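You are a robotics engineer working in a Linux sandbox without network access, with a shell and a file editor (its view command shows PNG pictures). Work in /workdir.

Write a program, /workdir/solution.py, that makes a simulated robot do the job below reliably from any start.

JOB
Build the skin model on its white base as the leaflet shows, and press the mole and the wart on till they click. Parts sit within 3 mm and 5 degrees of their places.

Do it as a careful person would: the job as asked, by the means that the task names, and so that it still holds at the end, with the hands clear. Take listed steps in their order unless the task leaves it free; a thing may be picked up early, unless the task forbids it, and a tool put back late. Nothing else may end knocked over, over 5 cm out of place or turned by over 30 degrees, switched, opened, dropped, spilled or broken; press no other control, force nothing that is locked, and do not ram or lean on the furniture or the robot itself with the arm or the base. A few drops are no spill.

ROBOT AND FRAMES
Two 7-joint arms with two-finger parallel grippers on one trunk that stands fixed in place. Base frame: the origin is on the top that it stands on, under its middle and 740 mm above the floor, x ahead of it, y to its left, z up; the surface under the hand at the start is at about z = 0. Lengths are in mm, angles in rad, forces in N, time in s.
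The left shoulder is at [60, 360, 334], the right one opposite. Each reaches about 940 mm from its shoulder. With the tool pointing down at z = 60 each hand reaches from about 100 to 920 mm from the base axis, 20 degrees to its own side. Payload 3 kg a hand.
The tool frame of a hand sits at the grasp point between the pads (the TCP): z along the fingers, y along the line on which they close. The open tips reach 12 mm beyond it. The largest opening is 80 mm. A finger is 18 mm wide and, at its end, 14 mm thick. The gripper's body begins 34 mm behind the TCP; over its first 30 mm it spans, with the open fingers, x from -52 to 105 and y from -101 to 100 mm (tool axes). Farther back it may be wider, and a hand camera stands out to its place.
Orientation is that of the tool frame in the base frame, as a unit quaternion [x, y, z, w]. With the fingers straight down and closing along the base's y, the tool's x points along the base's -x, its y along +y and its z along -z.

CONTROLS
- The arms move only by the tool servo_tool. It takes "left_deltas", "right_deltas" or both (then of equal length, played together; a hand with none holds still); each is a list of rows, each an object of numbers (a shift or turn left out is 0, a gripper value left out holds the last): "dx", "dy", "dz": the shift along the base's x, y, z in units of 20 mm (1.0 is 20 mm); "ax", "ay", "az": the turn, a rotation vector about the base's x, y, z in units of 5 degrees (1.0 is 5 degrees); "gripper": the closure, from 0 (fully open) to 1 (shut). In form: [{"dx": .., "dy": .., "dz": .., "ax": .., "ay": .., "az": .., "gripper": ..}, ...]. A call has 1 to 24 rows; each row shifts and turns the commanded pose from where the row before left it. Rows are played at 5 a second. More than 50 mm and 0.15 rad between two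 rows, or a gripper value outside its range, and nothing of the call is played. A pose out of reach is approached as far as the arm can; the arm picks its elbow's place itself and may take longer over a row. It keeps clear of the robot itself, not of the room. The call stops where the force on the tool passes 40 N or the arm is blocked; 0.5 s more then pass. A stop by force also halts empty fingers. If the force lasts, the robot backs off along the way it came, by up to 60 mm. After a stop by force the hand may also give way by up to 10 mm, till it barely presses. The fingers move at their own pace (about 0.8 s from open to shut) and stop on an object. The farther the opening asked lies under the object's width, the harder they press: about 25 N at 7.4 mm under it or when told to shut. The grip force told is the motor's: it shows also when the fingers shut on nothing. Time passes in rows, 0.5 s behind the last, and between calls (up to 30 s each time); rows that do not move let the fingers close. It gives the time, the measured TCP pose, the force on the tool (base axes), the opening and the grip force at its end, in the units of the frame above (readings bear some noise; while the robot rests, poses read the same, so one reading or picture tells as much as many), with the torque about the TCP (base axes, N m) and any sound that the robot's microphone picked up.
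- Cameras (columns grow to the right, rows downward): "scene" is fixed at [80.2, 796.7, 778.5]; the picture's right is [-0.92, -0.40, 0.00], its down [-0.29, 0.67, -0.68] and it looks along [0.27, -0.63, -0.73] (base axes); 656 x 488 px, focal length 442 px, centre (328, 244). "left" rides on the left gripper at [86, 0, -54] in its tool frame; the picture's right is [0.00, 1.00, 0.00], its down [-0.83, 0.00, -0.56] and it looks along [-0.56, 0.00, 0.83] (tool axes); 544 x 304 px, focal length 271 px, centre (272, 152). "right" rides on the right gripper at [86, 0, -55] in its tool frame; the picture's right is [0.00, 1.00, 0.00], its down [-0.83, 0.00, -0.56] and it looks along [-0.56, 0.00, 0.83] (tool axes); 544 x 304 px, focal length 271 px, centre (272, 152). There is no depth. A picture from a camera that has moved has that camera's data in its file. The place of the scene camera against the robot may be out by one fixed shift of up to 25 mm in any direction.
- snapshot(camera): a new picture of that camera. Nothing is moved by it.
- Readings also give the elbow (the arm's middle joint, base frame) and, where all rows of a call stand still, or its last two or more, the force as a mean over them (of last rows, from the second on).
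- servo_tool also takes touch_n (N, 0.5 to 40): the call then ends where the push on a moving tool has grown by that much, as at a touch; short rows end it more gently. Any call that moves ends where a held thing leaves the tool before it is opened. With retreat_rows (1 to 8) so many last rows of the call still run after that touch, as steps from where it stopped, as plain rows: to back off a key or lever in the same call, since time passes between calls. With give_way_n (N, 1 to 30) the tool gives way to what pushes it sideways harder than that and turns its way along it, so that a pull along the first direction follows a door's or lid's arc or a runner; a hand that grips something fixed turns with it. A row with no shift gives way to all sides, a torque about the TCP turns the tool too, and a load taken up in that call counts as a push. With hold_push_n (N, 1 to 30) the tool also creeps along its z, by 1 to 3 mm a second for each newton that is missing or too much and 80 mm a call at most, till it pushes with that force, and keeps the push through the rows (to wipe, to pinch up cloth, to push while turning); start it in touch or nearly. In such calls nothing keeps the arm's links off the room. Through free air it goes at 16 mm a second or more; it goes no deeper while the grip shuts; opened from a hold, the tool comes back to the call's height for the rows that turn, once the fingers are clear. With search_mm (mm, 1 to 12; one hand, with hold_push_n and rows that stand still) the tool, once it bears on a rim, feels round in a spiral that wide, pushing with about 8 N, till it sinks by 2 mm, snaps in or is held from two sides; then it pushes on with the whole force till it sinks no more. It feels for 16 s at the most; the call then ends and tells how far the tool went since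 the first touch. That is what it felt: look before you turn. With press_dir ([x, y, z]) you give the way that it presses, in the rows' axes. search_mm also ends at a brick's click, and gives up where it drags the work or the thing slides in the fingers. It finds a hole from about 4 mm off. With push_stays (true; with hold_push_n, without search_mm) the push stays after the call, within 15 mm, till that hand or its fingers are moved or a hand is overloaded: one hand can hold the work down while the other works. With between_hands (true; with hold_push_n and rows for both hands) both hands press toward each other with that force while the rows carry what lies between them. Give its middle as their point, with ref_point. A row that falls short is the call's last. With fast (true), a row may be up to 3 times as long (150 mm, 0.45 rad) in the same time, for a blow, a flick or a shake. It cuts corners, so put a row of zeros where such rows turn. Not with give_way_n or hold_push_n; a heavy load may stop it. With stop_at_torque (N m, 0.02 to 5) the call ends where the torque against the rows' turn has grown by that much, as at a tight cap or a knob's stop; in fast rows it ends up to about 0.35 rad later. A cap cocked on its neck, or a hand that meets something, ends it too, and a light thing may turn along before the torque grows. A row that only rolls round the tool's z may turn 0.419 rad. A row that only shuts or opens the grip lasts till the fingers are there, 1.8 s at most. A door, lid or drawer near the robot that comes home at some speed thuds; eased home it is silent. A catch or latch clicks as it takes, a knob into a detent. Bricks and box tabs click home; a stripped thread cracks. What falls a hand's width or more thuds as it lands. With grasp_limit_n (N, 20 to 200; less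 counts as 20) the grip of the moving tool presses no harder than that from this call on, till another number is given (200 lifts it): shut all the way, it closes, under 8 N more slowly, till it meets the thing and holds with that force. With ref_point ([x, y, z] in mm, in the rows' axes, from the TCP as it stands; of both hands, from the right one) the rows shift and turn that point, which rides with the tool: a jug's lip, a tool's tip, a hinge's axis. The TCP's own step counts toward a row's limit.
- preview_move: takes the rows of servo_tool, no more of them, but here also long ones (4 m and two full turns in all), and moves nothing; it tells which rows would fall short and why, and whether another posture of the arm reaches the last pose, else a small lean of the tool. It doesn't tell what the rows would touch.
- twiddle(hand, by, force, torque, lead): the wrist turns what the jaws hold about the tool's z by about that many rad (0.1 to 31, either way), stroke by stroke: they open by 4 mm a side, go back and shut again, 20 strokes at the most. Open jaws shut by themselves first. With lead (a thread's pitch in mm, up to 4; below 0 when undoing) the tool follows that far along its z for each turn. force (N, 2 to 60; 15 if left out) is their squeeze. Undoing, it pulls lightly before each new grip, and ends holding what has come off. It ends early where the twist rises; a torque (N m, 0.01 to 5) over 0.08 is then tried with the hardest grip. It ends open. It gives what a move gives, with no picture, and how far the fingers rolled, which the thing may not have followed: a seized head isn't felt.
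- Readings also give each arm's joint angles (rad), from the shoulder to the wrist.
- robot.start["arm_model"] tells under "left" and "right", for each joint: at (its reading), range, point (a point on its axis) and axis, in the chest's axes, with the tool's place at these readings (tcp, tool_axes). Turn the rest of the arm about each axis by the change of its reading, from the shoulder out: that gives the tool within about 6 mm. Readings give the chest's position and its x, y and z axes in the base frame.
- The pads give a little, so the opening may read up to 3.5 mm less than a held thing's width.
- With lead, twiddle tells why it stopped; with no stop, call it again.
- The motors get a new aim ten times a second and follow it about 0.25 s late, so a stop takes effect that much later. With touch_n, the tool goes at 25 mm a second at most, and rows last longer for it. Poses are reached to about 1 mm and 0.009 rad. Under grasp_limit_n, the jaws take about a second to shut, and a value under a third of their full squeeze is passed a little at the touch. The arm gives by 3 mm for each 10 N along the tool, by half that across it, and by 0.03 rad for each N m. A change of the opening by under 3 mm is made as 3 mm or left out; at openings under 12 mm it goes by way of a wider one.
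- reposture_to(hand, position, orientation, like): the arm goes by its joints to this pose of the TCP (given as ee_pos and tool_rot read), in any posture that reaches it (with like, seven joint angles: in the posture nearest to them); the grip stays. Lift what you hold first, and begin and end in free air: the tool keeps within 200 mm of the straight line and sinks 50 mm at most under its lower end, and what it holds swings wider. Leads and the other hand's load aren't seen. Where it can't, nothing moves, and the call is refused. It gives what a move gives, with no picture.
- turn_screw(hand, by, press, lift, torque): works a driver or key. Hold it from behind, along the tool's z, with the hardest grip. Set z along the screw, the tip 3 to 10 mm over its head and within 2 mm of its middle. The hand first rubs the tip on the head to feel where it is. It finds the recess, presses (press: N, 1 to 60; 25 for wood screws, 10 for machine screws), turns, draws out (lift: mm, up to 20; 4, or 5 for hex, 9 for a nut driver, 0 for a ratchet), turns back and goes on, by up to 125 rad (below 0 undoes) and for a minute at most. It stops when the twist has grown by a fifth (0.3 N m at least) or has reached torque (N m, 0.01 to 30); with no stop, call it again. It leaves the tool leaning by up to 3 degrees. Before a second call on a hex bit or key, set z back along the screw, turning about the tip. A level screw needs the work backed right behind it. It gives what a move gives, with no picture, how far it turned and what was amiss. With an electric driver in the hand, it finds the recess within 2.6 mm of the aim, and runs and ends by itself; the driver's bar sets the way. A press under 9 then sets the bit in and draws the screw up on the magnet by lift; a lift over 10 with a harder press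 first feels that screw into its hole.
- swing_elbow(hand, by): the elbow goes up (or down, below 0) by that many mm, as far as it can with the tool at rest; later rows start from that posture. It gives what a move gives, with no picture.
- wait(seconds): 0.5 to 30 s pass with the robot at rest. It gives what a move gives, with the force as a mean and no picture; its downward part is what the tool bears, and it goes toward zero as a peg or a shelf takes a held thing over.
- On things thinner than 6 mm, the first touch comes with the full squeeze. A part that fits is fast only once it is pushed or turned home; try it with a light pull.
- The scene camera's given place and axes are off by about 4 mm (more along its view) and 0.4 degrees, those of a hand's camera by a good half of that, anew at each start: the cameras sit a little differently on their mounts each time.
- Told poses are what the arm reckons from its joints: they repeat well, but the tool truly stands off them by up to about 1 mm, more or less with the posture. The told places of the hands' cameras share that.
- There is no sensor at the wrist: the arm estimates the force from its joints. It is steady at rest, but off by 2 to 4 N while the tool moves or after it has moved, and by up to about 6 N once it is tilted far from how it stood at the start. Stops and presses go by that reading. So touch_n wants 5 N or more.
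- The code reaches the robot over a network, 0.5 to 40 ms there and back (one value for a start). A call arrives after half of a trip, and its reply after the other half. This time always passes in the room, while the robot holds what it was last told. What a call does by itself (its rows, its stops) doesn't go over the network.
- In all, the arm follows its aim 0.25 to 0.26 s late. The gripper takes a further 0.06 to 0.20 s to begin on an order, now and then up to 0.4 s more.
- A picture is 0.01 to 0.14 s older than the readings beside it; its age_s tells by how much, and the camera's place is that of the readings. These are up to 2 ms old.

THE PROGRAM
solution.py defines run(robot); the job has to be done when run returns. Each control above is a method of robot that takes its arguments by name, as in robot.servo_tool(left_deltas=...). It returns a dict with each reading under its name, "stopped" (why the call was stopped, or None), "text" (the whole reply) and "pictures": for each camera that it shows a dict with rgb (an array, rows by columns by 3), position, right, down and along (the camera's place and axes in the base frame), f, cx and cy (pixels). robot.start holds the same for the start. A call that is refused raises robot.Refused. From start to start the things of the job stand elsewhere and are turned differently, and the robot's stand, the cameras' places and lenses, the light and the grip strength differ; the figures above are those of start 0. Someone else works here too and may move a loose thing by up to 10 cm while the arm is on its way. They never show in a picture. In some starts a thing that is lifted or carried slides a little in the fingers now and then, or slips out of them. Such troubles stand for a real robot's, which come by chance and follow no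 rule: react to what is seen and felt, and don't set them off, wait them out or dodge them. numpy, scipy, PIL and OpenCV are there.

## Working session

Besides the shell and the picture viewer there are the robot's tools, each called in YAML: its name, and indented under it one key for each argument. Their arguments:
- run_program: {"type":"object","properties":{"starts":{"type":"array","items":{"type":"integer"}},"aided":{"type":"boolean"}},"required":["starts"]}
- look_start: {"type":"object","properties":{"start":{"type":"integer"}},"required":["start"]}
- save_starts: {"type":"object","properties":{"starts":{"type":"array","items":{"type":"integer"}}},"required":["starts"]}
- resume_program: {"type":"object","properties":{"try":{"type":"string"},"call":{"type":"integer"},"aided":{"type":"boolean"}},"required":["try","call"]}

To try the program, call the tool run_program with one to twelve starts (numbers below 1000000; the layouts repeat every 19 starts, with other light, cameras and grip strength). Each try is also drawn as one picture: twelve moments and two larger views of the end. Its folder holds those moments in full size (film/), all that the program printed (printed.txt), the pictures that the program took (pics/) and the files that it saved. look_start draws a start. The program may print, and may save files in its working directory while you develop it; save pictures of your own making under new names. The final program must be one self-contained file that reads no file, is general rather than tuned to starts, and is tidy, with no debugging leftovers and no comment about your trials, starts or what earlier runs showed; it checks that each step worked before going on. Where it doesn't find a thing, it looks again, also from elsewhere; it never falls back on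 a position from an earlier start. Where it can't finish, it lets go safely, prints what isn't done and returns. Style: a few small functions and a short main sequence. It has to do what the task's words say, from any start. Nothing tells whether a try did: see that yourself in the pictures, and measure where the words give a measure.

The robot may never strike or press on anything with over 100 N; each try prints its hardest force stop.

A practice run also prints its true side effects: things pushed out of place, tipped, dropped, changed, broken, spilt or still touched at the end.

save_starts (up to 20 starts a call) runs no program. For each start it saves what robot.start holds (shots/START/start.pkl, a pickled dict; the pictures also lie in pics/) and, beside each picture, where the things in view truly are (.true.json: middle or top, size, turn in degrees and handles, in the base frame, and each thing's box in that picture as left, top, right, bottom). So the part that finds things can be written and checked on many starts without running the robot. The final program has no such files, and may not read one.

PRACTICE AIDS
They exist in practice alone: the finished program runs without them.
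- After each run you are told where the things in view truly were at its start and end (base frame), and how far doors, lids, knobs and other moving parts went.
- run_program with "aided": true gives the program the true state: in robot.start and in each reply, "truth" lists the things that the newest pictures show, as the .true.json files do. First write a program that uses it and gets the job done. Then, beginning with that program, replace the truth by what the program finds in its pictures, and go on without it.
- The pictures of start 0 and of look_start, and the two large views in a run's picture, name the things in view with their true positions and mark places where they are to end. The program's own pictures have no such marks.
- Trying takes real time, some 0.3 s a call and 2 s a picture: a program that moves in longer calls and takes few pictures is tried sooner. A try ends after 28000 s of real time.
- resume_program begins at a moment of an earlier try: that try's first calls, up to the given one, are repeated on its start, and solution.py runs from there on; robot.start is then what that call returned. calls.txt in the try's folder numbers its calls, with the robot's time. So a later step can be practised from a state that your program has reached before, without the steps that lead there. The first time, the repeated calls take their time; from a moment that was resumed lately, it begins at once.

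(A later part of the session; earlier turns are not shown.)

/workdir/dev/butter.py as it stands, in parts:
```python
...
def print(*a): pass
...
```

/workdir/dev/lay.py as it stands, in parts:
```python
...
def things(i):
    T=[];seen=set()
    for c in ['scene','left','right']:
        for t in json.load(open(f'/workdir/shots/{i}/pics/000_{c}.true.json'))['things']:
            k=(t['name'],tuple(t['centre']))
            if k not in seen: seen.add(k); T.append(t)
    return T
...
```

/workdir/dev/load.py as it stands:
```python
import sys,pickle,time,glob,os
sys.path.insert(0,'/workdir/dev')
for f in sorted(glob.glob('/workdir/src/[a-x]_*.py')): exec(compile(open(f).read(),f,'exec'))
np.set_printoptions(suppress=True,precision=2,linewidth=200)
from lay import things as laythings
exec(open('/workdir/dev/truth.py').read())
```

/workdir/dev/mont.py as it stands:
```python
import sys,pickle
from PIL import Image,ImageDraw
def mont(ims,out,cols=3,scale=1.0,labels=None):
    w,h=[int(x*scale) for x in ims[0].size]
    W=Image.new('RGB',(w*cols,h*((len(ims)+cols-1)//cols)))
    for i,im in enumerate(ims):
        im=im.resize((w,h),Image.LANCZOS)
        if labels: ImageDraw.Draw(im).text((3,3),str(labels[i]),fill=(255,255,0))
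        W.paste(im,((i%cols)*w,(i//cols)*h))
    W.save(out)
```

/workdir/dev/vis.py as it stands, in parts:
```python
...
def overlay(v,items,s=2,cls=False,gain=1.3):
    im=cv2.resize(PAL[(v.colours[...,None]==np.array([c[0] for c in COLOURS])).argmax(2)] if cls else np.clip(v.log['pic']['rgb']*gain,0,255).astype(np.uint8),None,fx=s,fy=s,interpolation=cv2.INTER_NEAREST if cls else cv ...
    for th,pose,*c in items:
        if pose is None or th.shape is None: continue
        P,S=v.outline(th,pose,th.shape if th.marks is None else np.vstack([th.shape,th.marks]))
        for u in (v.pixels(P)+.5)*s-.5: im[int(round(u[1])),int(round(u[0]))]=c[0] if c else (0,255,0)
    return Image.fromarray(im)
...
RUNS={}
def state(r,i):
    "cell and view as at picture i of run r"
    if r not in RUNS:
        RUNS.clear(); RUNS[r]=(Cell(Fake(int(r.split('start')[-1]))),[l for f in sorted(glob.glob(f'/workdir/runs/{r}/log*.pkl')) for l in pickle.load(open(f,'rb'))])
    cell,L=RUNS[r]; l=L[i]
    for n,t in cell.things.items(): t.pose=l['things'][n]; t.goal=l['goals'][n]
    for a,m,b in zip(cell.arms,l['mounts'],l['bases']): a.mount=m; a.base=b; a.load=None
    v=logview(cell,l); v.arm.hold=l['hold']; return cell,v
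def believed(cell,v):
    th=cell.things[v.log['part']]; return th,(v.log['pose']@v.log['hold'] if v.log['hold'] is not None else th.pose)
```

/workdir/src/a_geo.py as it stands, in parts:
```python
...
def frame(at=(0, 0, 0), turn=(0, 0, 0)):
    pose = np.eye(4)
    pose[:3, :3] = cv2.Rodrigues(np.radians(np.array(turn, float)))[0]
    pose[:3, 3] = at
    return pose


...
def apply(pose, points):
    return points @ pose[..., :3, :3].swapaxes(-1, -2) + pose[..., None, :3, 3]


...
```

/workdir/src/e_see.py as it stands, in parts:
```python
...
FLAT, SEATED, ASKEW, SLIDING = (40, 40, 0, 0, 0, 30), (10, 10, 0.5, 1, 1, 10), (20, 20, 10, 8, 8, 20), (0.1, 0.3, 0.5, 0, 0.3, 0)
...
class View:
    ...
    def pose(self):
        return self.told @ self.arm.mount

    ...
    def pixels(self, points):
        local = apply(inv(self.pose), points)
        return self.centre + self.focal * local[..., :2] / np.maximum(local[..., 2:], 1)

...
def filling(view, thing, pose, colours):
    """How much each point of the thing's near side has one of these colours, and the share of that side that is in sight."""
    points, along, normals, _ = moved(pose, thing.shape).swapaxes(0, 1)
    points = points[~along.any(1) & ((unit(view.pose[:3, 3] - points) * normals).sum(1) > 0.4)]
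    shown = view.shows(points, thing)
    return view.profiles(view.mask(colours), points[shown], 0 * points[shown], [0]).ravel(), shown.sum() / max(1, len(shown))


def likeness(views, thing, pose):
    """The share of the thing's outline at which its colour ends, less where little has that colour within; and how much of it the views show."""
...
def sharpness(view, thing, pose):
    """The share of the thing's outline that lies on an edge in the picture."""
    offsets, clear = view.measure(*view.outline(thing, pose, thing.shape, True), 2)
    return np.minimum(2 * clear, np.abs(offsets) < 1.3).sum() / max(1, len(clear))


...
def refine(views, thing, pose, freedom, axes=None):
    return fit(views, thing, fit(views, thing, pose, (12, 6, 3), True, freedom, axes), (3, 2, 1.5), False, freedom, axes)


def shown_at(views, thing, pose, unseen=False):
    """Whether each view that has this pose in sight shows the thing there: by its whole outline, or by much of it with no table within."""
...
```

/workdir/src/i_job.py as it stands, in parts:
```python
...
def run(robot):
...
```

```bash
cd /workdir && grep -E "#(49|5[0-4]|15[6-9]|16[0-3]|17[0-5]) " runs/027_start16/dbg.txt | sed -E 's/ +/ /g' | cut -c1-210 | head -70; cat dev/show.py
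```

```text
 332 #49 c185 inspect artery True 0.84 [330.2 63.8 19.2] err [ 0.2 -1.2 -0.8 0.9] tilt 9/1
 332 #49 c185 choose artery right 9.6 [-1.9 19. 8.8] tilt 27>23 
 345 #50 c188 confirm err [-0.3 -1.2 -0.8 0.8] tilt 9/1
 347 #51 c190 confirm err [ 0.1 -0.8 -0.8 0.7] tilt 9/1
 352 #52 c196 confirm err [ 0.2 -0.9 -0.8 0.8] tilt 9/1
 358 #52 c200 TROUBLE in pick the fingers missed the artery
 363 #54 c204 inspect artery True 0.85 [330.4 64.3 18.7] err [ 0.4 -0.7 -1.3 0.3] tilt 9/0
 363 #54 c204 choose artery left 9.9 [ -0. -10. 9.] tilt 45>44 
1062 #156 c675 inspect left hair True 0.73 [343.7 -72.5 56.2] err [ 0.8 0.5 -1.1 8.5] tilt 3/4
1062 #156 c675 choose left hair left 8.1 [ 4. 0. 77.] tilt 3>0 RELAY [341.3 -78.9 8. ] up [0. 0. 1.]
1072 #157 c678 confirm err [ 0.4 0.9 -1.1 8.4] tilt 3/4
1074 #158 c680 confirm err [ 0. 1. -1.1 8.3] tilt 3/4
1080 #159 c684 confirm err [-0.1 1.3 -1.1 8.6] tilt 3/4
1092 #161 c691 hold err [-0.1 -1.4 -1.2 7.2] tilt 2/0 gap 5.3 slid [ 0.2 -0.4 0.2] [0. 0.2 0. ]
1099 #161 c695 stop sink stopped in row 10 (left hand): the force on the tool changed by as much as was asked; the commanded pose now l [(array([337.8, -81.3, 108. ]), array([-0.1, -1.3, 0.4]))]
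1100 #161 c696 stop sink stopped in row 4 (left hand): the force on the tool changed by as much as was asked; the commanded pose now li [(array([337.7, -81. , 108. ]), array([ 0. , -1.4, -0.3]))]
1100 #161 c696 lower False 22.6 [ 0. -1.4 -0.3]
1109 #163 c703 inspect left hair False 0.23 [339.2 -79.6 57.1] err [ -7.8 -49. -0. -135.7] tilt 3/0
1143 #170 c722 confirm err [15.6 9.1 -4.8 0. ] tilt 97/90
1150 #171 c728 confirm err [15.6 9.1 -4.8 0. ] tilt 97/90
1164 #173 c736 hold err [-4. 3.7 17.9 0. ] tilt 173/0 gap 5.7 slid [ 0. -0.1 0.1] [0. 0.1 0. ]
1170 #173 c739 stop sink stopped in row 7 (right hand): the force on the tool changed by as much as was asked; the commanded pose now l [(array([346.7, -85.4, 87.9]), array([ 0.1, -0.6, -0.7]))]
1174 #173 c741 lower True 0.4 [ 1.3 -0.8 0.6]
1177 #173 c743 heard thud
1194 #175 c754 inspect left hair False 0.83 [377.7 -89.3 3.2] err [0.2 0.4 0.2 0. ] tilt 90/90
# usage: show.py run i,j,k [crop] [cls]
exec(open('/workdir/dev/vis.py').read())
ims=[];lab=[]; crop=int(sys.argv[2]); cls=int(sys.argv[3]); cols=int(sys.argv[4])
for spec in sys.argv[1].split('+'):
  r,ii=spec.split(':')
  for i in map(int,ii.split(',')):
    cell,v=state(r,i); th,P=believed(cell,v) if v.log['part'] else (None,None)
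    for c in range(cls+1):
        s=(3 if crop<70 else 2) if crop else 1
        im=overlay(v,[(th,P)] if crop else [(t,t.pose) for t in cell.things.values()],s,c==1)
        if crop:
            u=np.clip(v.pixels(middle(th,P)[None])[0],crop,np.array([544,304])-crop)*s; im=im.crop((int(u[0]-crop*s),int(u[1]-crop*s),int(u[0]+crop*s),int(u[1]+crop*s)))
        ims.append(im); lab.append(f"{r[4:]} {i} {v.log['part']} "+('%.2f %.2f'%likeness([v],th,P) if P is not None else ''))
mont(ims,'/workdir/v/m.png',cols,min(1,1600/cols/ims[0].size[0]),lab)
```

```bash
cd /workdir && export OMP_NUM_THREADS=1 && cat dev/vis.py | head -60 && python dev/show.py 027_start13:123,124,127,128,129,133,138+027_start16:155,156,160,161 100 0 4
```

```text
exec(open('/workdir/dev/load.py').read())
from PIL import Image
from mont import mont
class Fake:
    class Refused(Exception): pass
    def __init__(s,i): s.start=pickle.load(open(f'/workdir/shots/{i%19}/start.pkl','rb'))
def logview(cell,l):
    arm=cell.arms[l['hand']=='right']
    cell.now[arm.side+'_ee_pos']=l['pose'][:3,3]; cell.now[arm.side+'_tool_rot']=Rotation.from_matrix(l['pose'][:3,:3]).as_quat(); cell.now[arm.side+'_finger_gap']=l['gap']
    v=View(arm,l['pic']); v.log=l; return v
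PAL=np.array([dict(table=(90,120,150),white=(255,255,255),beige=(220,190,120),brown=(110,50,20),black=(0,0,0),yellow=(255,230,0),orange=(255,120,0),pink=(255,140,170),purple=(160,0,200),teal=(0,200,170),red=(255,0,0),blue=(0,0,255))[c[0]] for c in COLOURS],np.uint8)
def overlay(v,items,s=2,cls=False,gain=1.3):
    im=cv2.resize(PAL[(v.colours[...,None]==np.array([c[0] for c in COLOURS])).argmax(2)] if cls else np.clip(v.log['pic']['rgb']*gain,0,255).astype(np.uint8),None,fx=s,fy=s,interpolation=cv2.INTER_NEAREST if cls else cv2.INTER_CUBIC)
    for th,pose,*c in items:
        if pose is None or th.shape is None: continue
        P,S=v.outline(th,pose,th.shape if th.marks is None else np.vstack([th.shape,th.marks]))
        for u in (v.pixels(P)+.5)*s-.5: im[int(round(u[1])),int(round(u[0]))]=c[0] if c else (0,255,0)
    return Image.fromarray(im)
def loadrun(r):
    r=glob.glob(f'/workdir/runs/{r}')[0]; L=pickle.load(open(r+'/log.pkl','rb')); n=int(r.split('start')[-1]); cell=Cell(Fake(n))
    seen={}
    for t in [t for l in L for t in l['truth'] or []]+laythings(n%19): seen[(t['name'],tuple(t['centre']))]=t
    return cell,L,list(seen.values())
def err(th,pose,truth):
    c=[true_pose(t) for t in truth if t['name'] in TN and th.name in TN[t['name']]]
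    if not c: return None
    T=min(c,key=lambda T:norm(T[:3,3]-pose[:3,3])); d,w=change(T,pose); y=w[2]
    if th.name in('artery','vein'): y=(np.degrees(np.arctan2(pose[1,1],pose[0,1])-np.arctan2(T[1,1],T[0,1]))+90)%180-90
    if th.name in('mole','wart','tub'): y=0
    return np.r_[T[:3,:3].T@d if th.name not in('mole','wart') else d,y]
LAY=pickle.load(open('/workdir/dev/layouts.pkl','rb'))
RUNS={}
def state(r,i):
    "cell and view as at picture i of run r"
    if r not in RUNS:
        RUNS.clear(); RUNS[r]=(Cell(Fake(int(r.split('start')[-1]))),[l for f in sorted(glob.glob(f'/workdir/runs/{r}/log*.pkl')) for l in pickle.load(open(f,'rb'))])
    cell,L=RUNS[r]; l=L[i]
    for n,t in cell.things.items(): t.pose=l['things'][n]; t.goal=l['goals'][n]
    for a,m,b in zip(cell.arms,l['mounts'],l['bases']): a.mount=m; a.base=b; a.load=None
    v=logview(cell,l); v.arm.hold=l['hold']; return cell,v
def believed(cell,v):
    th=cell.things[v.log['part']]; return th,(v.log['pose']@v.log['hold'] if v.log['hold'] is not None else th.pose)
```

View /workdir/v/m.png

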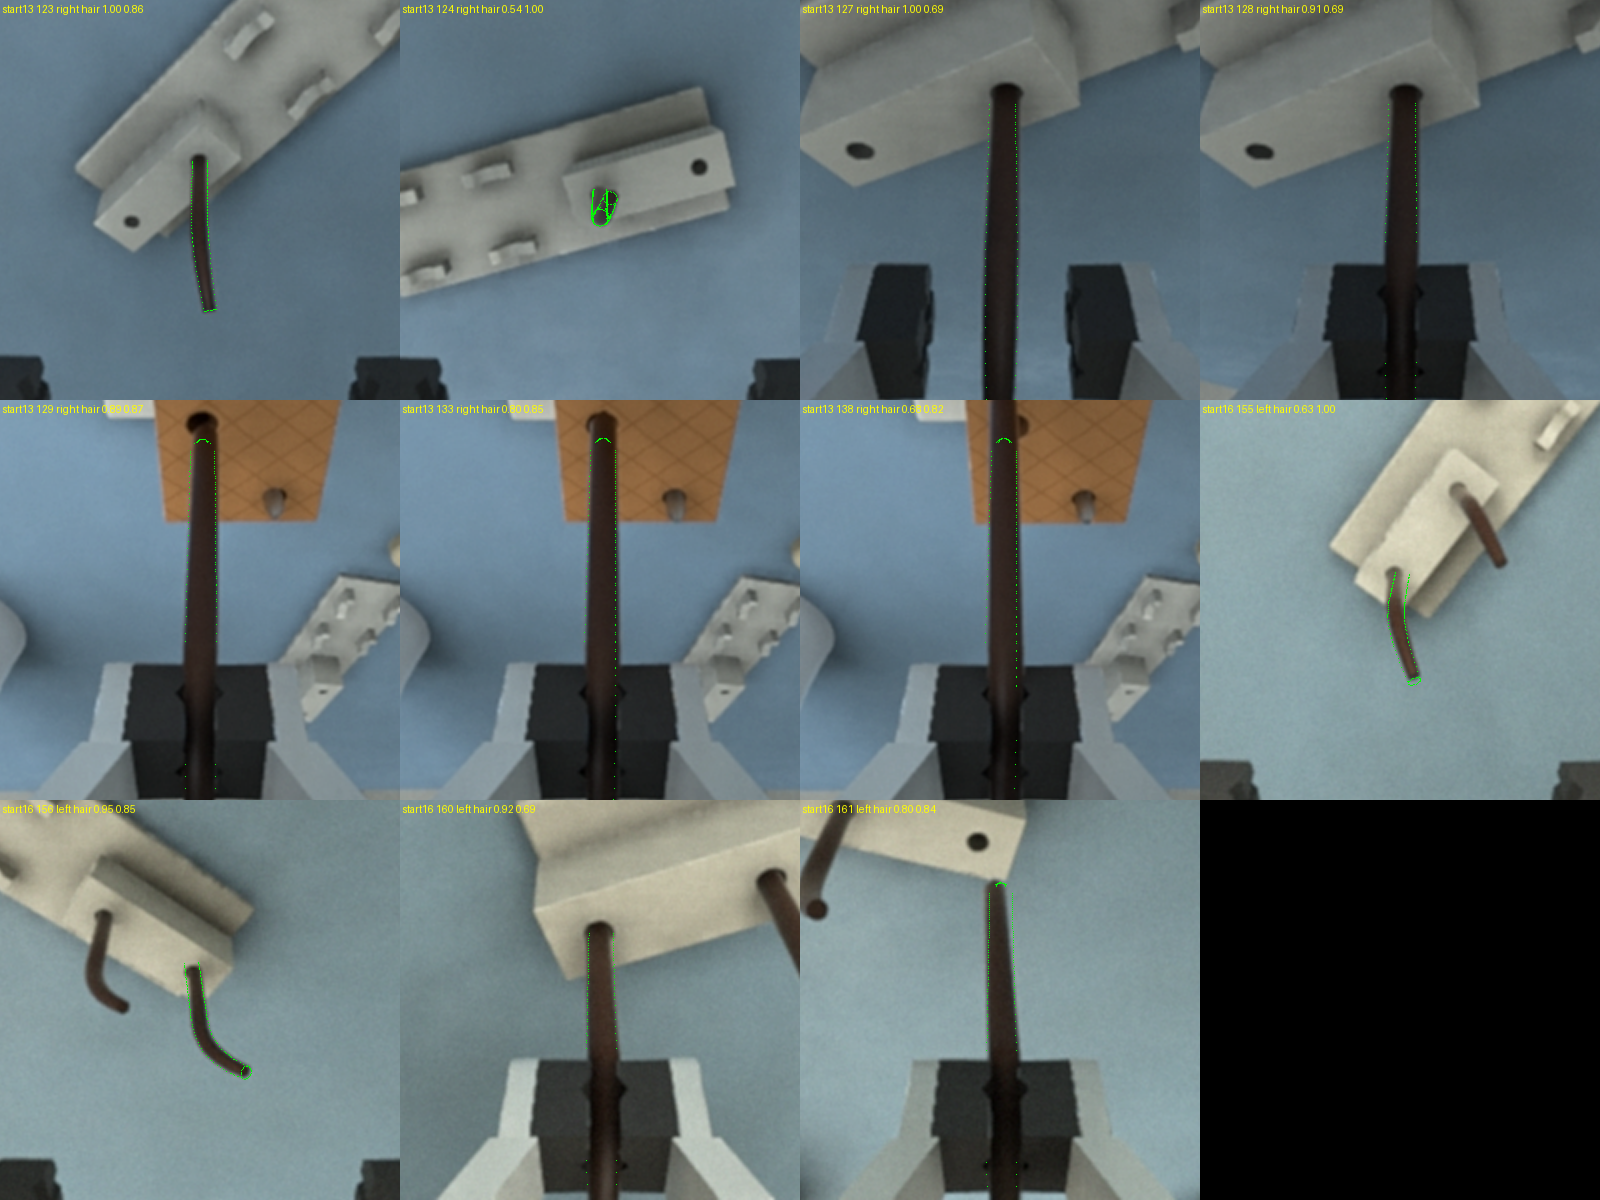

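```bash
cd /workdir && export OMP_NUM_THREADS=1 && cat dev/truth.py && cat > /tmp/a.py <<'E'
exec(open('/workdir/dev/vis.py').read())
cell,v=state('027_start13',133)
print([t for t in v.log['truth'] if 'model hair' in t['name']])
E
python /tmp/a.py; python dev/show.py 027_start16:164,165,166,167,168,170,171,172,173 120 0 5
```

```text
TN={'fat layer':['fat'],'dermis layer':['dermis'],'outer skin layer':['skin'],'hair follicle':['left follicle','right follicle'],'sweat gland':['gland'],'model artery':['artery'],'model vein':['vein'],'model hair':['left hair','right hair'],'model mole':['mole'],'model wart':['wart'],'skin model base':['base'],'model parts rest':['rest'],'leaflet':['leaflet'],'model wipes tub':['tub']}
def true_pose(t):
    n=TN[t['name']][0]; c=np.array(t['centre'],float); off=np.array([0,0,-t['size'][2]/2])
    if 'foll' in n or n=='gland': off[1]=1.5
    if 'hair' in n: off[0]=-6.5
    if n in('artery','vein'): off[2]=0
    T=frame(c,t['yaw']*Z)@frame(off)
    if abs(T[2,3])<0.8: T[2,3]=0
    return T
def set_truth(cell,truth):
    used={}
    for t in truth:
        if t['name'] not in TN: continue
        k=used.get(t['name'],0); used[t['name']]=k+1
        if k<len(TN[t['name']]): cell.things[TN[t['name']][k]].pose=true_pose(t)
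[{'name': 'model hair', 'centre': [273.0, -90.0, 163.0], 'size': [20.0, 7.0, 96.0], 'yaw': -91.0, 'tilt': 7, 'foot_top_z': [114.0, 212.0]}, {'name': 'model hair', 'centre': [272.0, -17.0, 114.0], 'size': [20.0, 7.0, 96.0], 'yaw': -91.0, 'tilt': 1, 'foot_top_z': [66.0, 162.0]}]
```

View /workdir/v/m.png

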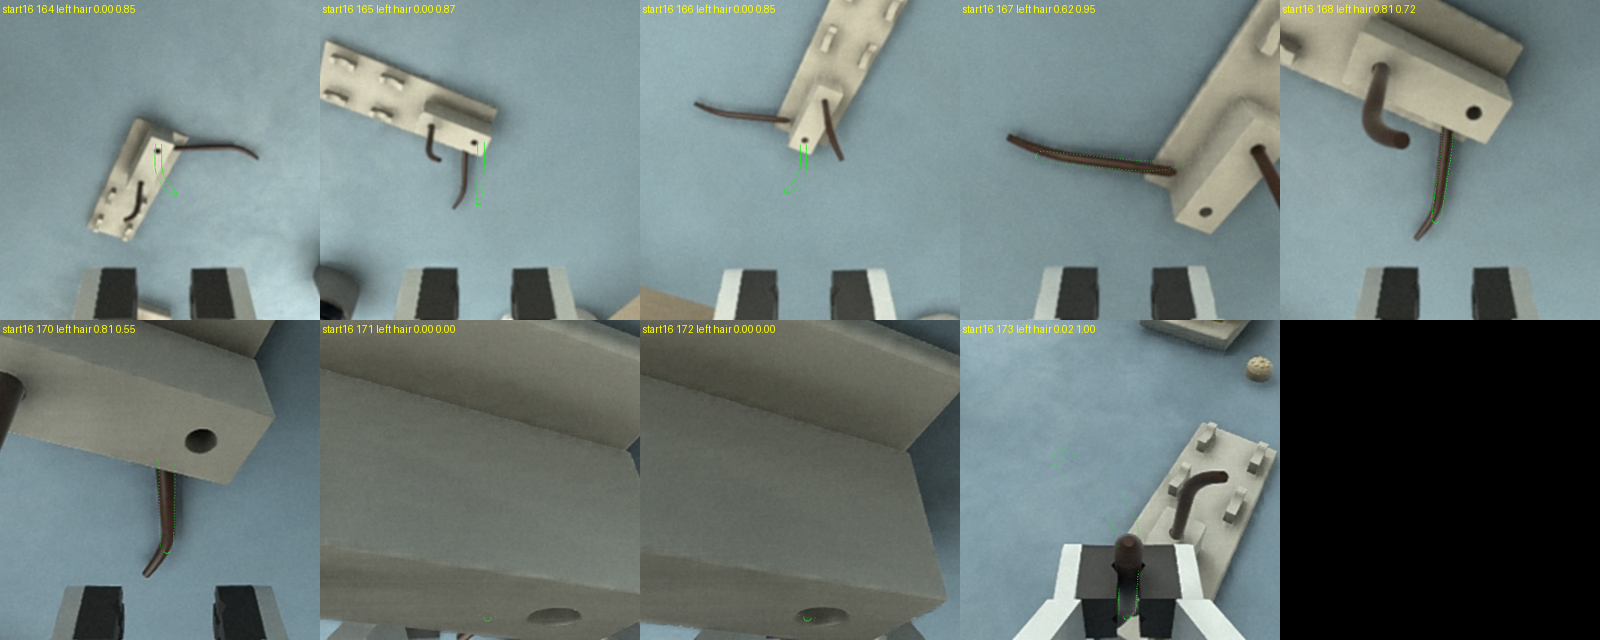

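```bash
cd /workdir && export OMP_NUM_THREADS=1 && mkdir -p old/src6 && cp src/* old/src6/ && cat > dev/t20.py <<'E'
# in-hand hair fits: t20.py run[,run] [pics]
exec(open('/workdir/dev/vis.py').read())
FREE=eval(sys.argv[2]); ims=[];lab=[]
for r in sys.argv[1].split(','):
    state(r,0); L=RUNS[r][1]
    for i,l in enumerate(L):
        if 'check_hold' in l['tag'] and 'hair' in l['part']:
            cell,v=state(r,i); th,P=believed(cell,v); arm=v.arm
            closing=np.degrees(np.arctan2(-arm.pose[0,1],arm.pose[1,1]))
            Q=refine([v],th,P,FREE,frame(arm.pose[:3,3],closing*Z))
            c=lambda T:apply(T,np.array([[6.5,0,48]]))[0]
            t=min([t for t in l['truth'] if t['name']=='model hair'] or [dict(centre=[0,0,0],tilt=0)],key=lambda t:norm(c(P)-t['centre']))
            tl=lambda T:np.degrees(np.arccos(T[2,2]))
            print(r[4:],i,'before',(c(P)-t['centre']).round(1),'after',(c(Q)-t['centre']).round(1),'tilt',t['tilt'],'%.1f'%tl(Q),'foot moved',(Q-P)[:3,3].round(1),shown_at([v],th,Q,True))
            im=overlay(v,[(th,P,(255,0,0)),(th,Q)],4); u=np.clip(v.pixels(Q[None,:3,3])[0],30,np.array([514,274]))*4
            ims.append(im.crop((int(u[0]-120),int(u[1]-120),int(u[0]+120),int(u[1]+120)))); lab.append(f'{r[4:]} {i}')
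mont(ims,'/workdir/v/m.png',7,.95,lab)
E
python dev/t20.py 027_start9,027_start11,027_start13,027_start16 "(0.1,0.3,0.5,1,2,0)"
```

```text
start9 130 before [ 0.4 -2.1 -0.3] after [ 0.8 -1.7 -0.3] tilt 1 1.2 foot moved [0.4 1.1 0.1] True
start9 141 before [-2.1  0.   5.8] after [-2.2  0.   5.8] tilt 1 0.8 foot moved [-0.6  0.2  0. ] True
start11 117 before [ 0.  -2.  -0.3] after [-0.1  0.7 -0.5] tilt 1 5.5 foot moved [0.1 7.1 0.6] True
start11 128 before [ 0.  -0.9  0.4] after [0.  2.2 0.1] tilt 0 6.1 foot moved [0.  8.1 0.6] True
start13 118 before [ 0.3  0.7 -0.6] after [-0.1  1.  -0.6] tilt 1 0.9 foot moved [-0.6  0.7  0. ] True
start13 129 before [-0.6 -2.7 -0.8] after [-0.3 -1.9 -0.9] tilt 4 1.5 foot moved [0.8 2.  0.1] True
start13 130 before [-0.3 -3.2 -1.3] after [ 0.3 -2.4 -1.4] tilt 4 1.6 foot moved [1.2 2.  0.1] True
start13 131 before [-0.3 -3.7 -0.7] after [ 0.  -3.3 -0.7] tilt 5 0.9 foot moved [0.6 1.  0.1] True
start13 132 before [-0.  -4.3 -0.8] after [ 0.4 -0.7 -1.2] tilt 7 7.0 foot moved [0.5 9.5 0.7] True
start13 133 before [-0.5 -4.6 -1.3] after [-0.1 -2.8 -1.4] tilt 7 3.4 foot moved [0.4 4.8 0.3] True
start13 134 before [-0.  -4.8 -0.8] after [ 0.6 -2.7 -1.1] tilt 8 4.0 foot moved [0.6 5.8 0.4] True
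start13 135 before [-0.  -4.6 -0.9] after [-0.  -2.6 -1. ] tilt 9 3.9 foot moved [-0.5  5.3  0.4] True
start13 136 before [-1.2 -6.1 -1.3] after [-0.2 -3.1 -1.5] tilt 10 6.1 foot moved [0.8 8.  0.7] True
start13 137 before [ 0.3 -5.8 -1.4] after [ 0.7 -3.  -1.6] tilt 11 5.4 foot moved [-0.1  7.2  0.6] True
start13 138 before [-0.6 -7.4 -1.7] after [ 0.  -2.3 -2. ] tilt 14 9.7 foot moved [ 0.4 13.2  1.5] True
start13 139 before [ 6.1 -6.1 -0.7] after [ 2.3 -1.6 -1.2] tilt 15 9.5 foot moved [-11.   10.9   1.4] True
start13 158 before [-0.5 -0.4  0.4] after [-0.6  0.   0.5] tilt 0 1.9 foot moved [-1.1 -0.6 -0. ] True
start13 159 before [0.  0.1 1. ] after [-0.   0.2  0.7] tilt 1 0.6 foot moved [ 0.1 -0.4 -0.2] True
start13 160 before [0.1 0.2 0.6] after [0.1 0.3 0.4] tilt 1 0.7 foot moved [-0.1 -0.5 -0.2] True
start13 161 before [-0.  -0.1  1.2] after [-0.1  0.2  1.1] tilt 1 1.3 foot moved [-0.2 -0.5 -0.1] True
start13 162 before [ 0.3 -0.5  0.9] after [ 0.3 -0.3  0.8] tilt 2 1.0 foot moved [-0.4 -0.7 -0.1] True
start13 171 before [ 0.1 -0.6 -0.3] after [-0.  -2.1 -0.4] tilt 1 2.7 foot moved [ 0.1 -3.9 -0.4] True
start16 161 before [-0.1 -1.7 -0.9] after [ 0.3 -1.5 -1.1] tilt 2 1.4 foot moved [ 0.6  1.7 -0. ] True
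start16 173 before [-3.9  3.7 17.9] after [-3.9  3.6 17.8] tilt 173 0.5 foot moved [ 0.  -0.3 -0.1] False
start16 194 before [-0.3 -0.5  3.4] after [ 0.6 -0.7  3.1] tilt 0 0.8 foot moved [ 0.4 -0.9 -0.3] True
start16 195 before [-0.  -1.3  3.3] after [ 0.4 -1.4  3.1] tilt 1 0.5 foot moved [ 0.2 -0.4 -0.3] True
start16 196 before [-0.8 -1.1  3.2] after [ 0.  -1.3  3. ] tilt 1 1.1 foot moved [ 0.1 -1.  -0.2] True
start16 197 before [-0.5 -1.1  2.9] after [ 0.  -1.1  3. ] tilt 1 0.9 foot moved [-0.2 -0.7  0. ] True
start16 204 before [-0.4 -0.2 -1.1] after [-0.5 -0.1 -1.4] tilt 1 1.2 foot moved [-0.9  0.9 -0.1] True
start16 215 before [ 0.1  1.7 -2.7] after [ 0.  -1.2 -2.4] tilt 0 5.6 foot moved [-0.1 -7.6 -0.1] True
```

View /workdir/v/m.png

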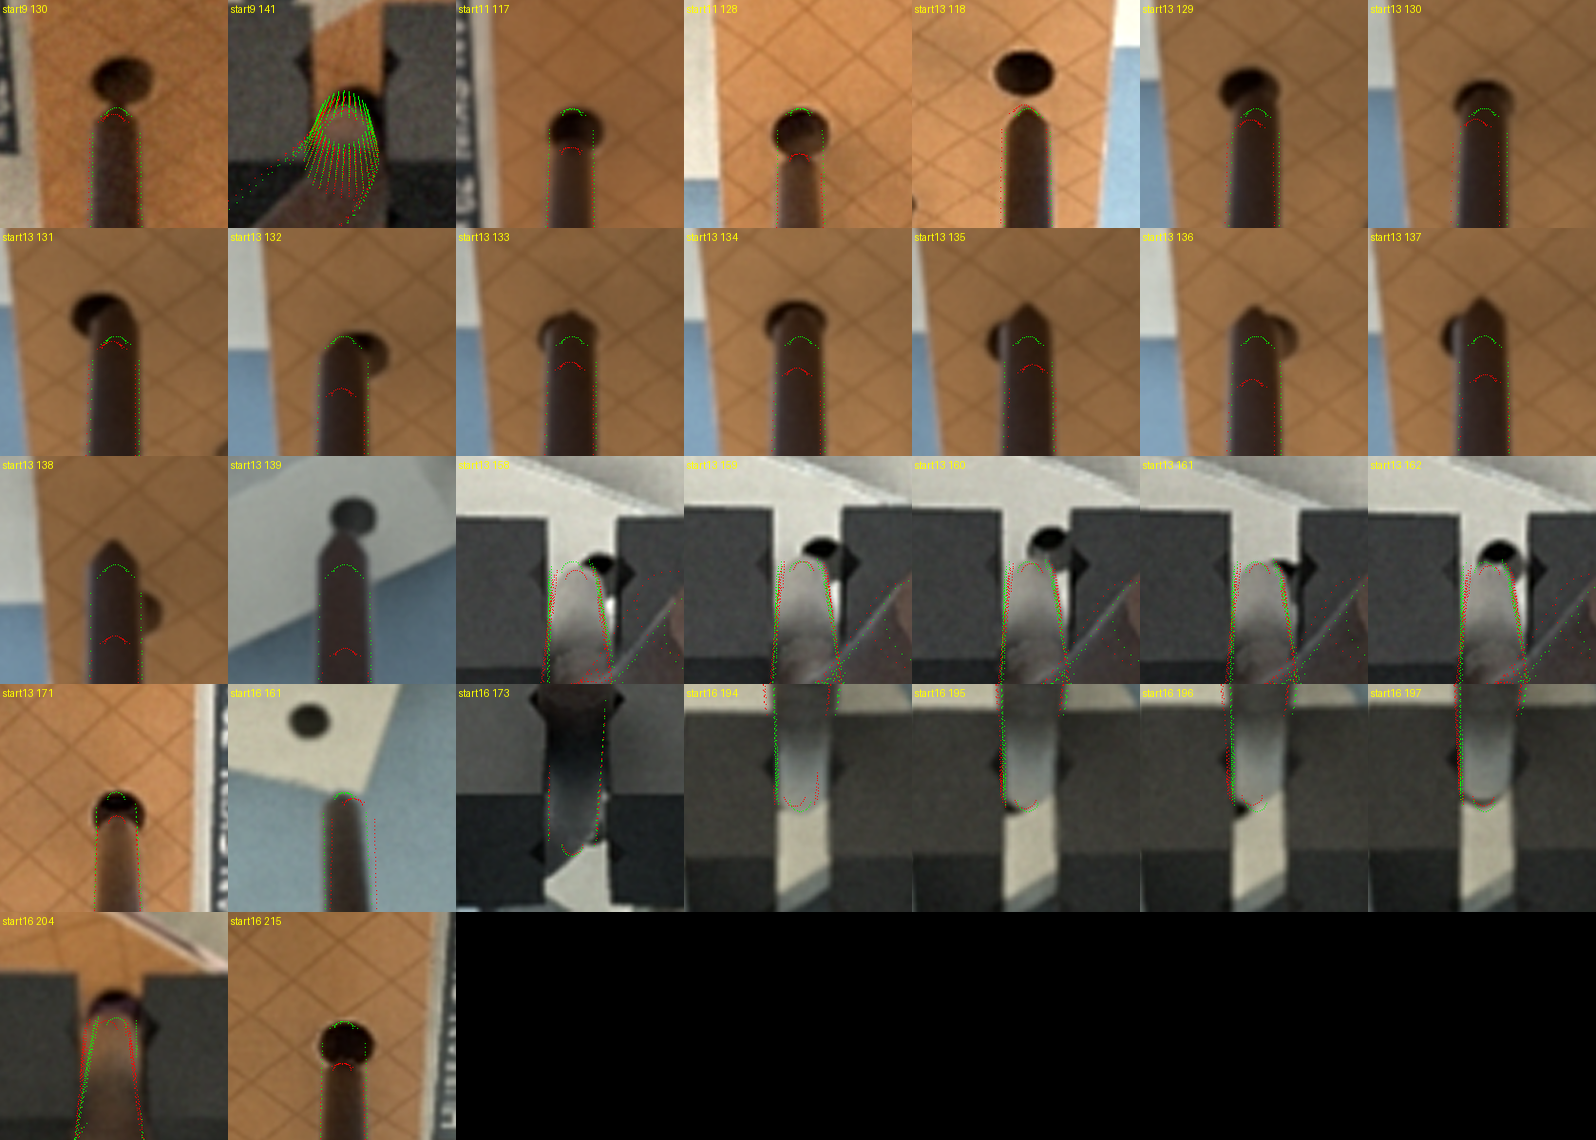

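```bash
cd /workdir && export OMP_NUM_THREADS=1 && cat > /tmp/a.py <<'E'
exec(open('/workdir/dev/vis.py').read())
ims=[];lab=[]
for i in (179,180,188,189,190,191):
    cell,v=state('027_start16',i); th=cell.things['left hair']; P=refine([v],th,th.pose,FLAT)
    u=np.clip(v.pixels(P[None,:3,3])[0],20,np.array([524,284]))*8
    for it in ([],[(th,P)]):
        ims.append(overlay(v,it,8).crop((int(u[0]-160),int(u[1]-160),int(u[0]+160),int(u[1]+160)))); lab.append(f'{i} {norm(v.pose[:3,3]-P[:3,3])/v.focal:.2f}')
mont(ims,'/workdir/v/m.png',4,1,lab)
E
python /tmp/a.py
```

```text
(no output)
```

View /workdir/v/m.png

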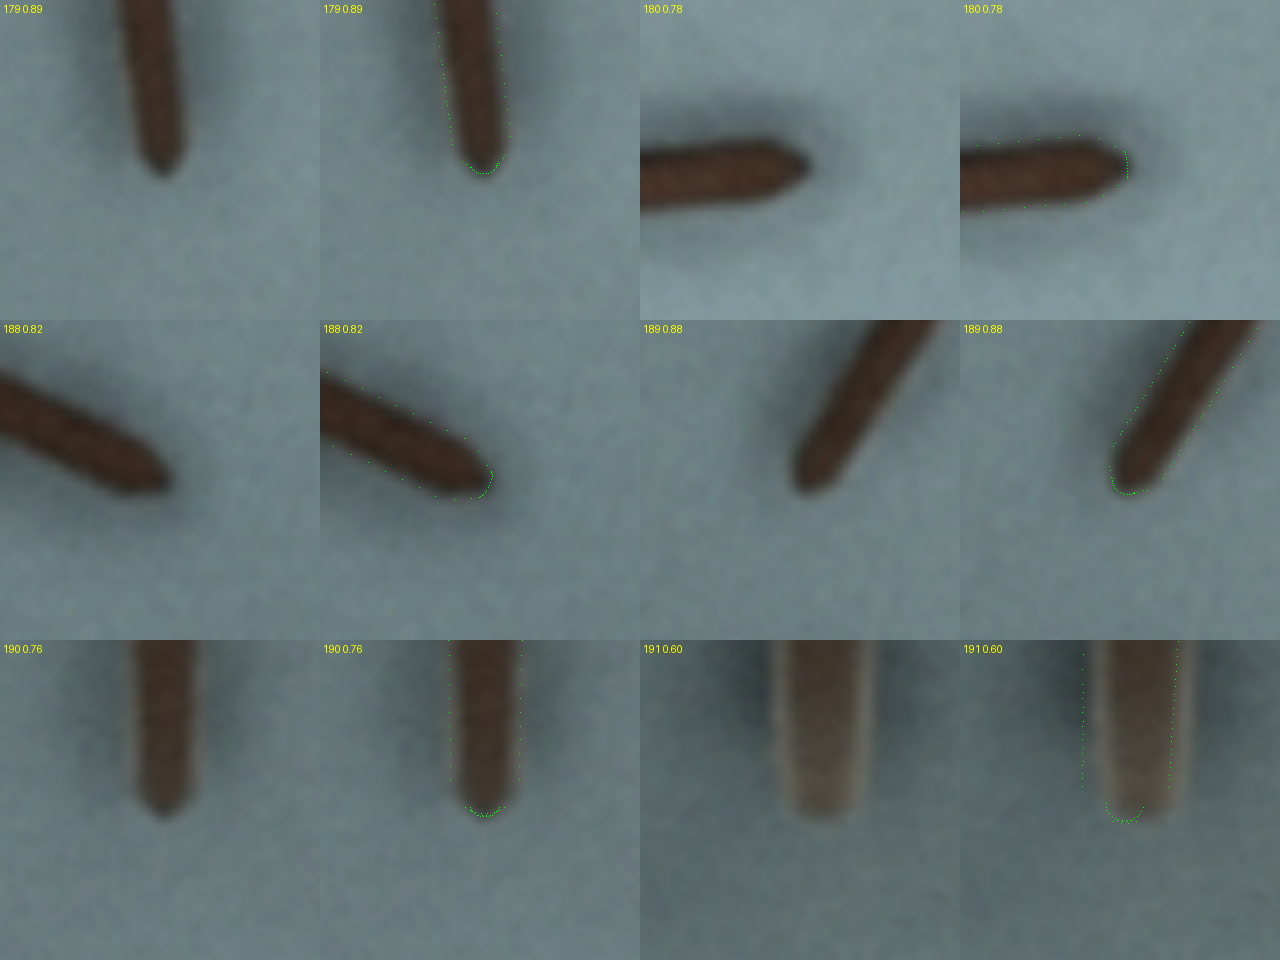

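```bash
cd /workdir && export OMP_NUM_THREADS=1 && cat > /tmp/a.py <<'E'
exec(open('/workdir/dev/vis.py').read())
import collections
for r in ['024_start3','024_start5','027_start9','027_start11','027_start13','027_start16']:
    state(r,0); L=RUNS[r][1]; out=[]
    for i,l in enumerate(L):
        if 'check_hold' in l['tag']:
            cell,v=state(r,i); th,P=believed(cell,v)
            (table,seen),sharp=filling(v,th,P,'table'),sharpness(v,th,P); lk=likeness([v],th,P)[0]
            fill=filling(v,th,P,th.colours)[0]
            out.append('%d %s s%.1f t%.1f sh%.1f l%.1f f%.1f%s'%(i,th.name[-5:],seen,table.mean() if len(table) else 0,sharp,lk,fill.mean() if len(fill) else 0,'' if shown_at([v],th,P,True) else ' NO!!'))
    print(r,' | '.join(out))
E
python /tmp/a.py 2>&1 | cut -c1-1500
```

```text
024_start3 56 gland s1.0 t0.0 sh0.8 l0.9 f1.0 | 65 gland s1.0 t0.0 sh0.8 l0.9 f1.0 | 85 gland s1.0 t0.0 sh0.5 l0.9 f1.0 | 94 gland s1.0 t0.0 sh0.5 l0.9 f1.0 | 103 gland s1.0 t0.0 sh0.6 l0.8 f1.0 | 112 gland s1.0 t0.0 sh0.9 l1.0 f1.0 | 139 gland s1.0 t0.1 sh0.8 l0.7 f0.7 | 211 wart s1.0 t0.0 sh0.9 l0.7 f0.5 | 253 wart s1.0 t0.0 sh0.6 l0.7 f0.8
024_start5 60 gland s1.0 t0.0 sh0.2 l0.6 f1.0 | 87 gland s1.0 t0.0 sh0.8 l1.0 f1.0 | 133 mole s1.0 t0.0 sh0.3 l0.5 f0.9 | 142 mole s1.0 t0.0 sh0.7 l1.0 f0.9 | 184 mole s1.0 t0.0 sh0.6 l0.1 f0.4 | 206 wart s1.0 t0.0 sh0.6 l0.7 f0.6 | 259 wart s1.0 t0.0 sh0.9 l0.0 f0.1 | 283 wart s1.0 t0.0 sh0.7 l1.0 f0.8 | 292 wart s1.0 t0.0 sh0.4 l0.5 f0.9
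027_start9 38 fat s0.9 t0.0 sh0.4 l0.7 f1.0 | 47 rtery s1.0 t0.0 sh0.9 l0.9 f0.9 | 54 rtery s0.8 t0.0 sh0.9 l0.8 f0.9 | 63 vein s0.8 t0.1 sh1.0 l0.2 f0.7 | 74 ermis s1.0 t0.0 sh0.3 l0.5 f1.0 | 81 ermis s0.8 t0.0 sh0.4 l0.8 f0.9 | 90 licle s1.0 t0.0 sh0.7 l0.7 f1.0 | 99 gland s1.0 t0.2 sh0.7 l0.6 f0.7 NO!! | 108 licle s1.0 t0.0 sh0.6 l0.7 f1.0 | 121 skin s1.0 t0.0 sh0.8 l0.8 f0.8 | 130  hair s0.8 t0.0 sh0.8 l1.0 f1.0 | 141  hair s0.4 t0.1 sh0.6 l0.1 f0.9 | 152 mole s1.0 t0.0 sh1.0 l0.9 f1.0 | 159 wart s1.0 t0.0 sh0.6 l0.9 f0.9
027_start11 28 fat s0.9 t0.0 sh0.9 l0.7 f1.0 | 37 rtery s0.8 t0.0 sh0.6 l0.5 f0.8 | 46 vein s0.8 t0.0 sh0.9 l0.3 f0.8 | 57 ermis s0.9 t0.0 sh0.1 l0.6 f1.0 | 75 licle s1.0 t0.0 sh0.7 l0.7 f1.0 | 84 gland s1.0 t0.1 sh0.7 l0.5 f0.9 | 93 licle s1.0 t0.0 sh0.7 l1.0 f0.8 | 108 skin s0.8 t0.0 sh0.8 l1.0 f1.0 | 117  hair s0.9 t0.0 sh0.8 l0.7 f1.0 | 128  hair s0.9 t0.0 sh0.9 l0.7 f0.9 | 139 mole s1.0 t0.0 sh0.6 l0.3 f0.7 | 149 wart s1.0 t0.0 sh0.5 l0.6 f0.9
027_start13 38 fat s0.7 t0.0 sh0.7 l0.7 f1.0 | 47 rtery s0.8 t0.0 sh1.0 l0.6 f0.8 | 56 vein s0.9 t0.0 sh0.5 l0.5 f0.8 | 67 ermis s1.0 t0.0 sh0.9 l0.9 f1.0 | 76 licle s1.0 t0.0 sh0.7 l0.9 f0.8 | 85 gland s1.0 t0.0 sh0.7 l0.7 f0.8 | 94 licle s1.0 t0.0 sh0.6 l1.0 f0.8 | 109 skin s1.0 t0.0 sh0.9 l1.0 f0.9 | 118  hair s0.9 t0.0 sh0.9 l0.5 f0.9 | 129  hair s0.9 t0.0 sh0.8 l0.9 f1.0 | 130  hair s0.9 t0.0 sh0.3 l0.9 f1.0 | 131  hair s0.9 t0.0 sh0.8 l0.9 f1.0 | 132  hair s0.9 t0.0 sh0.8 l0.8 f1.0 | 133  hair s0.9 t0.0 sh0.6 l0.8 f1.0 | 134  hair s0.9 t0.0 sh0.4 l0.8 f1.0 | 135  hair s0.9 t0.0 sh0.8 l0.8 f1.0 | 136  hair s0.8 t0.0 sh0.2 l0.7 f0.9 | 137  hair s0.8 t0.0 sh0.6 l0.8 f1.0 | 138  hair s0.8 t0.0 sh0.4 l0.7 f1.0 | 139  hair s0.8 t0.0 sh0.4 l0.7 f1.0 | 158  hair s1.0 t0.0 sh0.6 l0.1 f1.0 | 159  hair s1.0 t0.0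 sh0.5 l0.1 f1.0 | 160  hair s1.0 t0.0 sh0.6 l0.1 f1.0 | 161  hair s1.0 t0.0 sh0.6 l0.1 f1.0 | 162  hair s1.0 t0.0 sh0.6 l0.1 f1.0 | 171  hair s1.0 t0.0 sh0.6 l0.2 f1.0 | 182 mole s1.0 t0.0 sh0.4 l0.8 f0.7 | 194 wart s1.0 t0.0 sh0.7 l0.6 f0.8
027_start16 38 fat s0.9 t0.0 sh0.6 l0.7 f1.0 | 45 fat s1.0 t0.0 sh0.3 l0.5 f1.0 | 59 rtery s0.9 t0.0 sh0.4 l0.9 f0.9 | 68 vein s0.8 t0.1 sh0.4 l0.3 f0.7 | 79 ermis s0.7 t0.0 sh0.4 l0.7 f1.0 | 88 licle s1.0 t0.1 sh0.4 l0.6 f0.7 | 95 licle s1.0 t0.0 sh0.7 l0.8 f1.0 | 104 gland s1.0 t0.1 sh0.5 l0.7 f0.9 | 111 gland s1.0 t0.1 sh0.8 l0.6 f0.9 | 120 licle s0.8 t0.0 sh0.2 l0.5 f1.0 | 127 licle s1.0 t0.0 sh0.7 l0.8 f0.9 | 145 skin s1.0 t0.0 sh0.3 l0.3 f0.5 NO!! | 152 skin s1.0 t0.0 sh0.4 l0.4 f0.4 NO!! | 161  hair s0.8 t0.1 sh0.6 l0.8 f0.9 | 173  hair s1.0 t0.7 sh0.4 l0.0 f0.2 NO!! | 194  hair s1.0 t0.0 sh0.1 l0.3 f0.8 NO!! | 195  hair s1.0 t0.0 sh0.6 l0.5 f0.9 | 196  hair s1.0 t0.0 sh0.3 l0.3 f0.8 NO!! | 197  hair s1.0 t0.0 sh0.7 l0.3 f0.8 | 204  hair s0.7 t0.0 sh0.5 l0.1 f1.0 | 215  hair s1.0 t0.0 sh0.9 l0.6 f1.0 | 226 mole s1.0 t0.0 sh0.9 l0.6 f1.0 | 233 wart s0.9 t0.0 sh0.7 l1.0 f1.0
```

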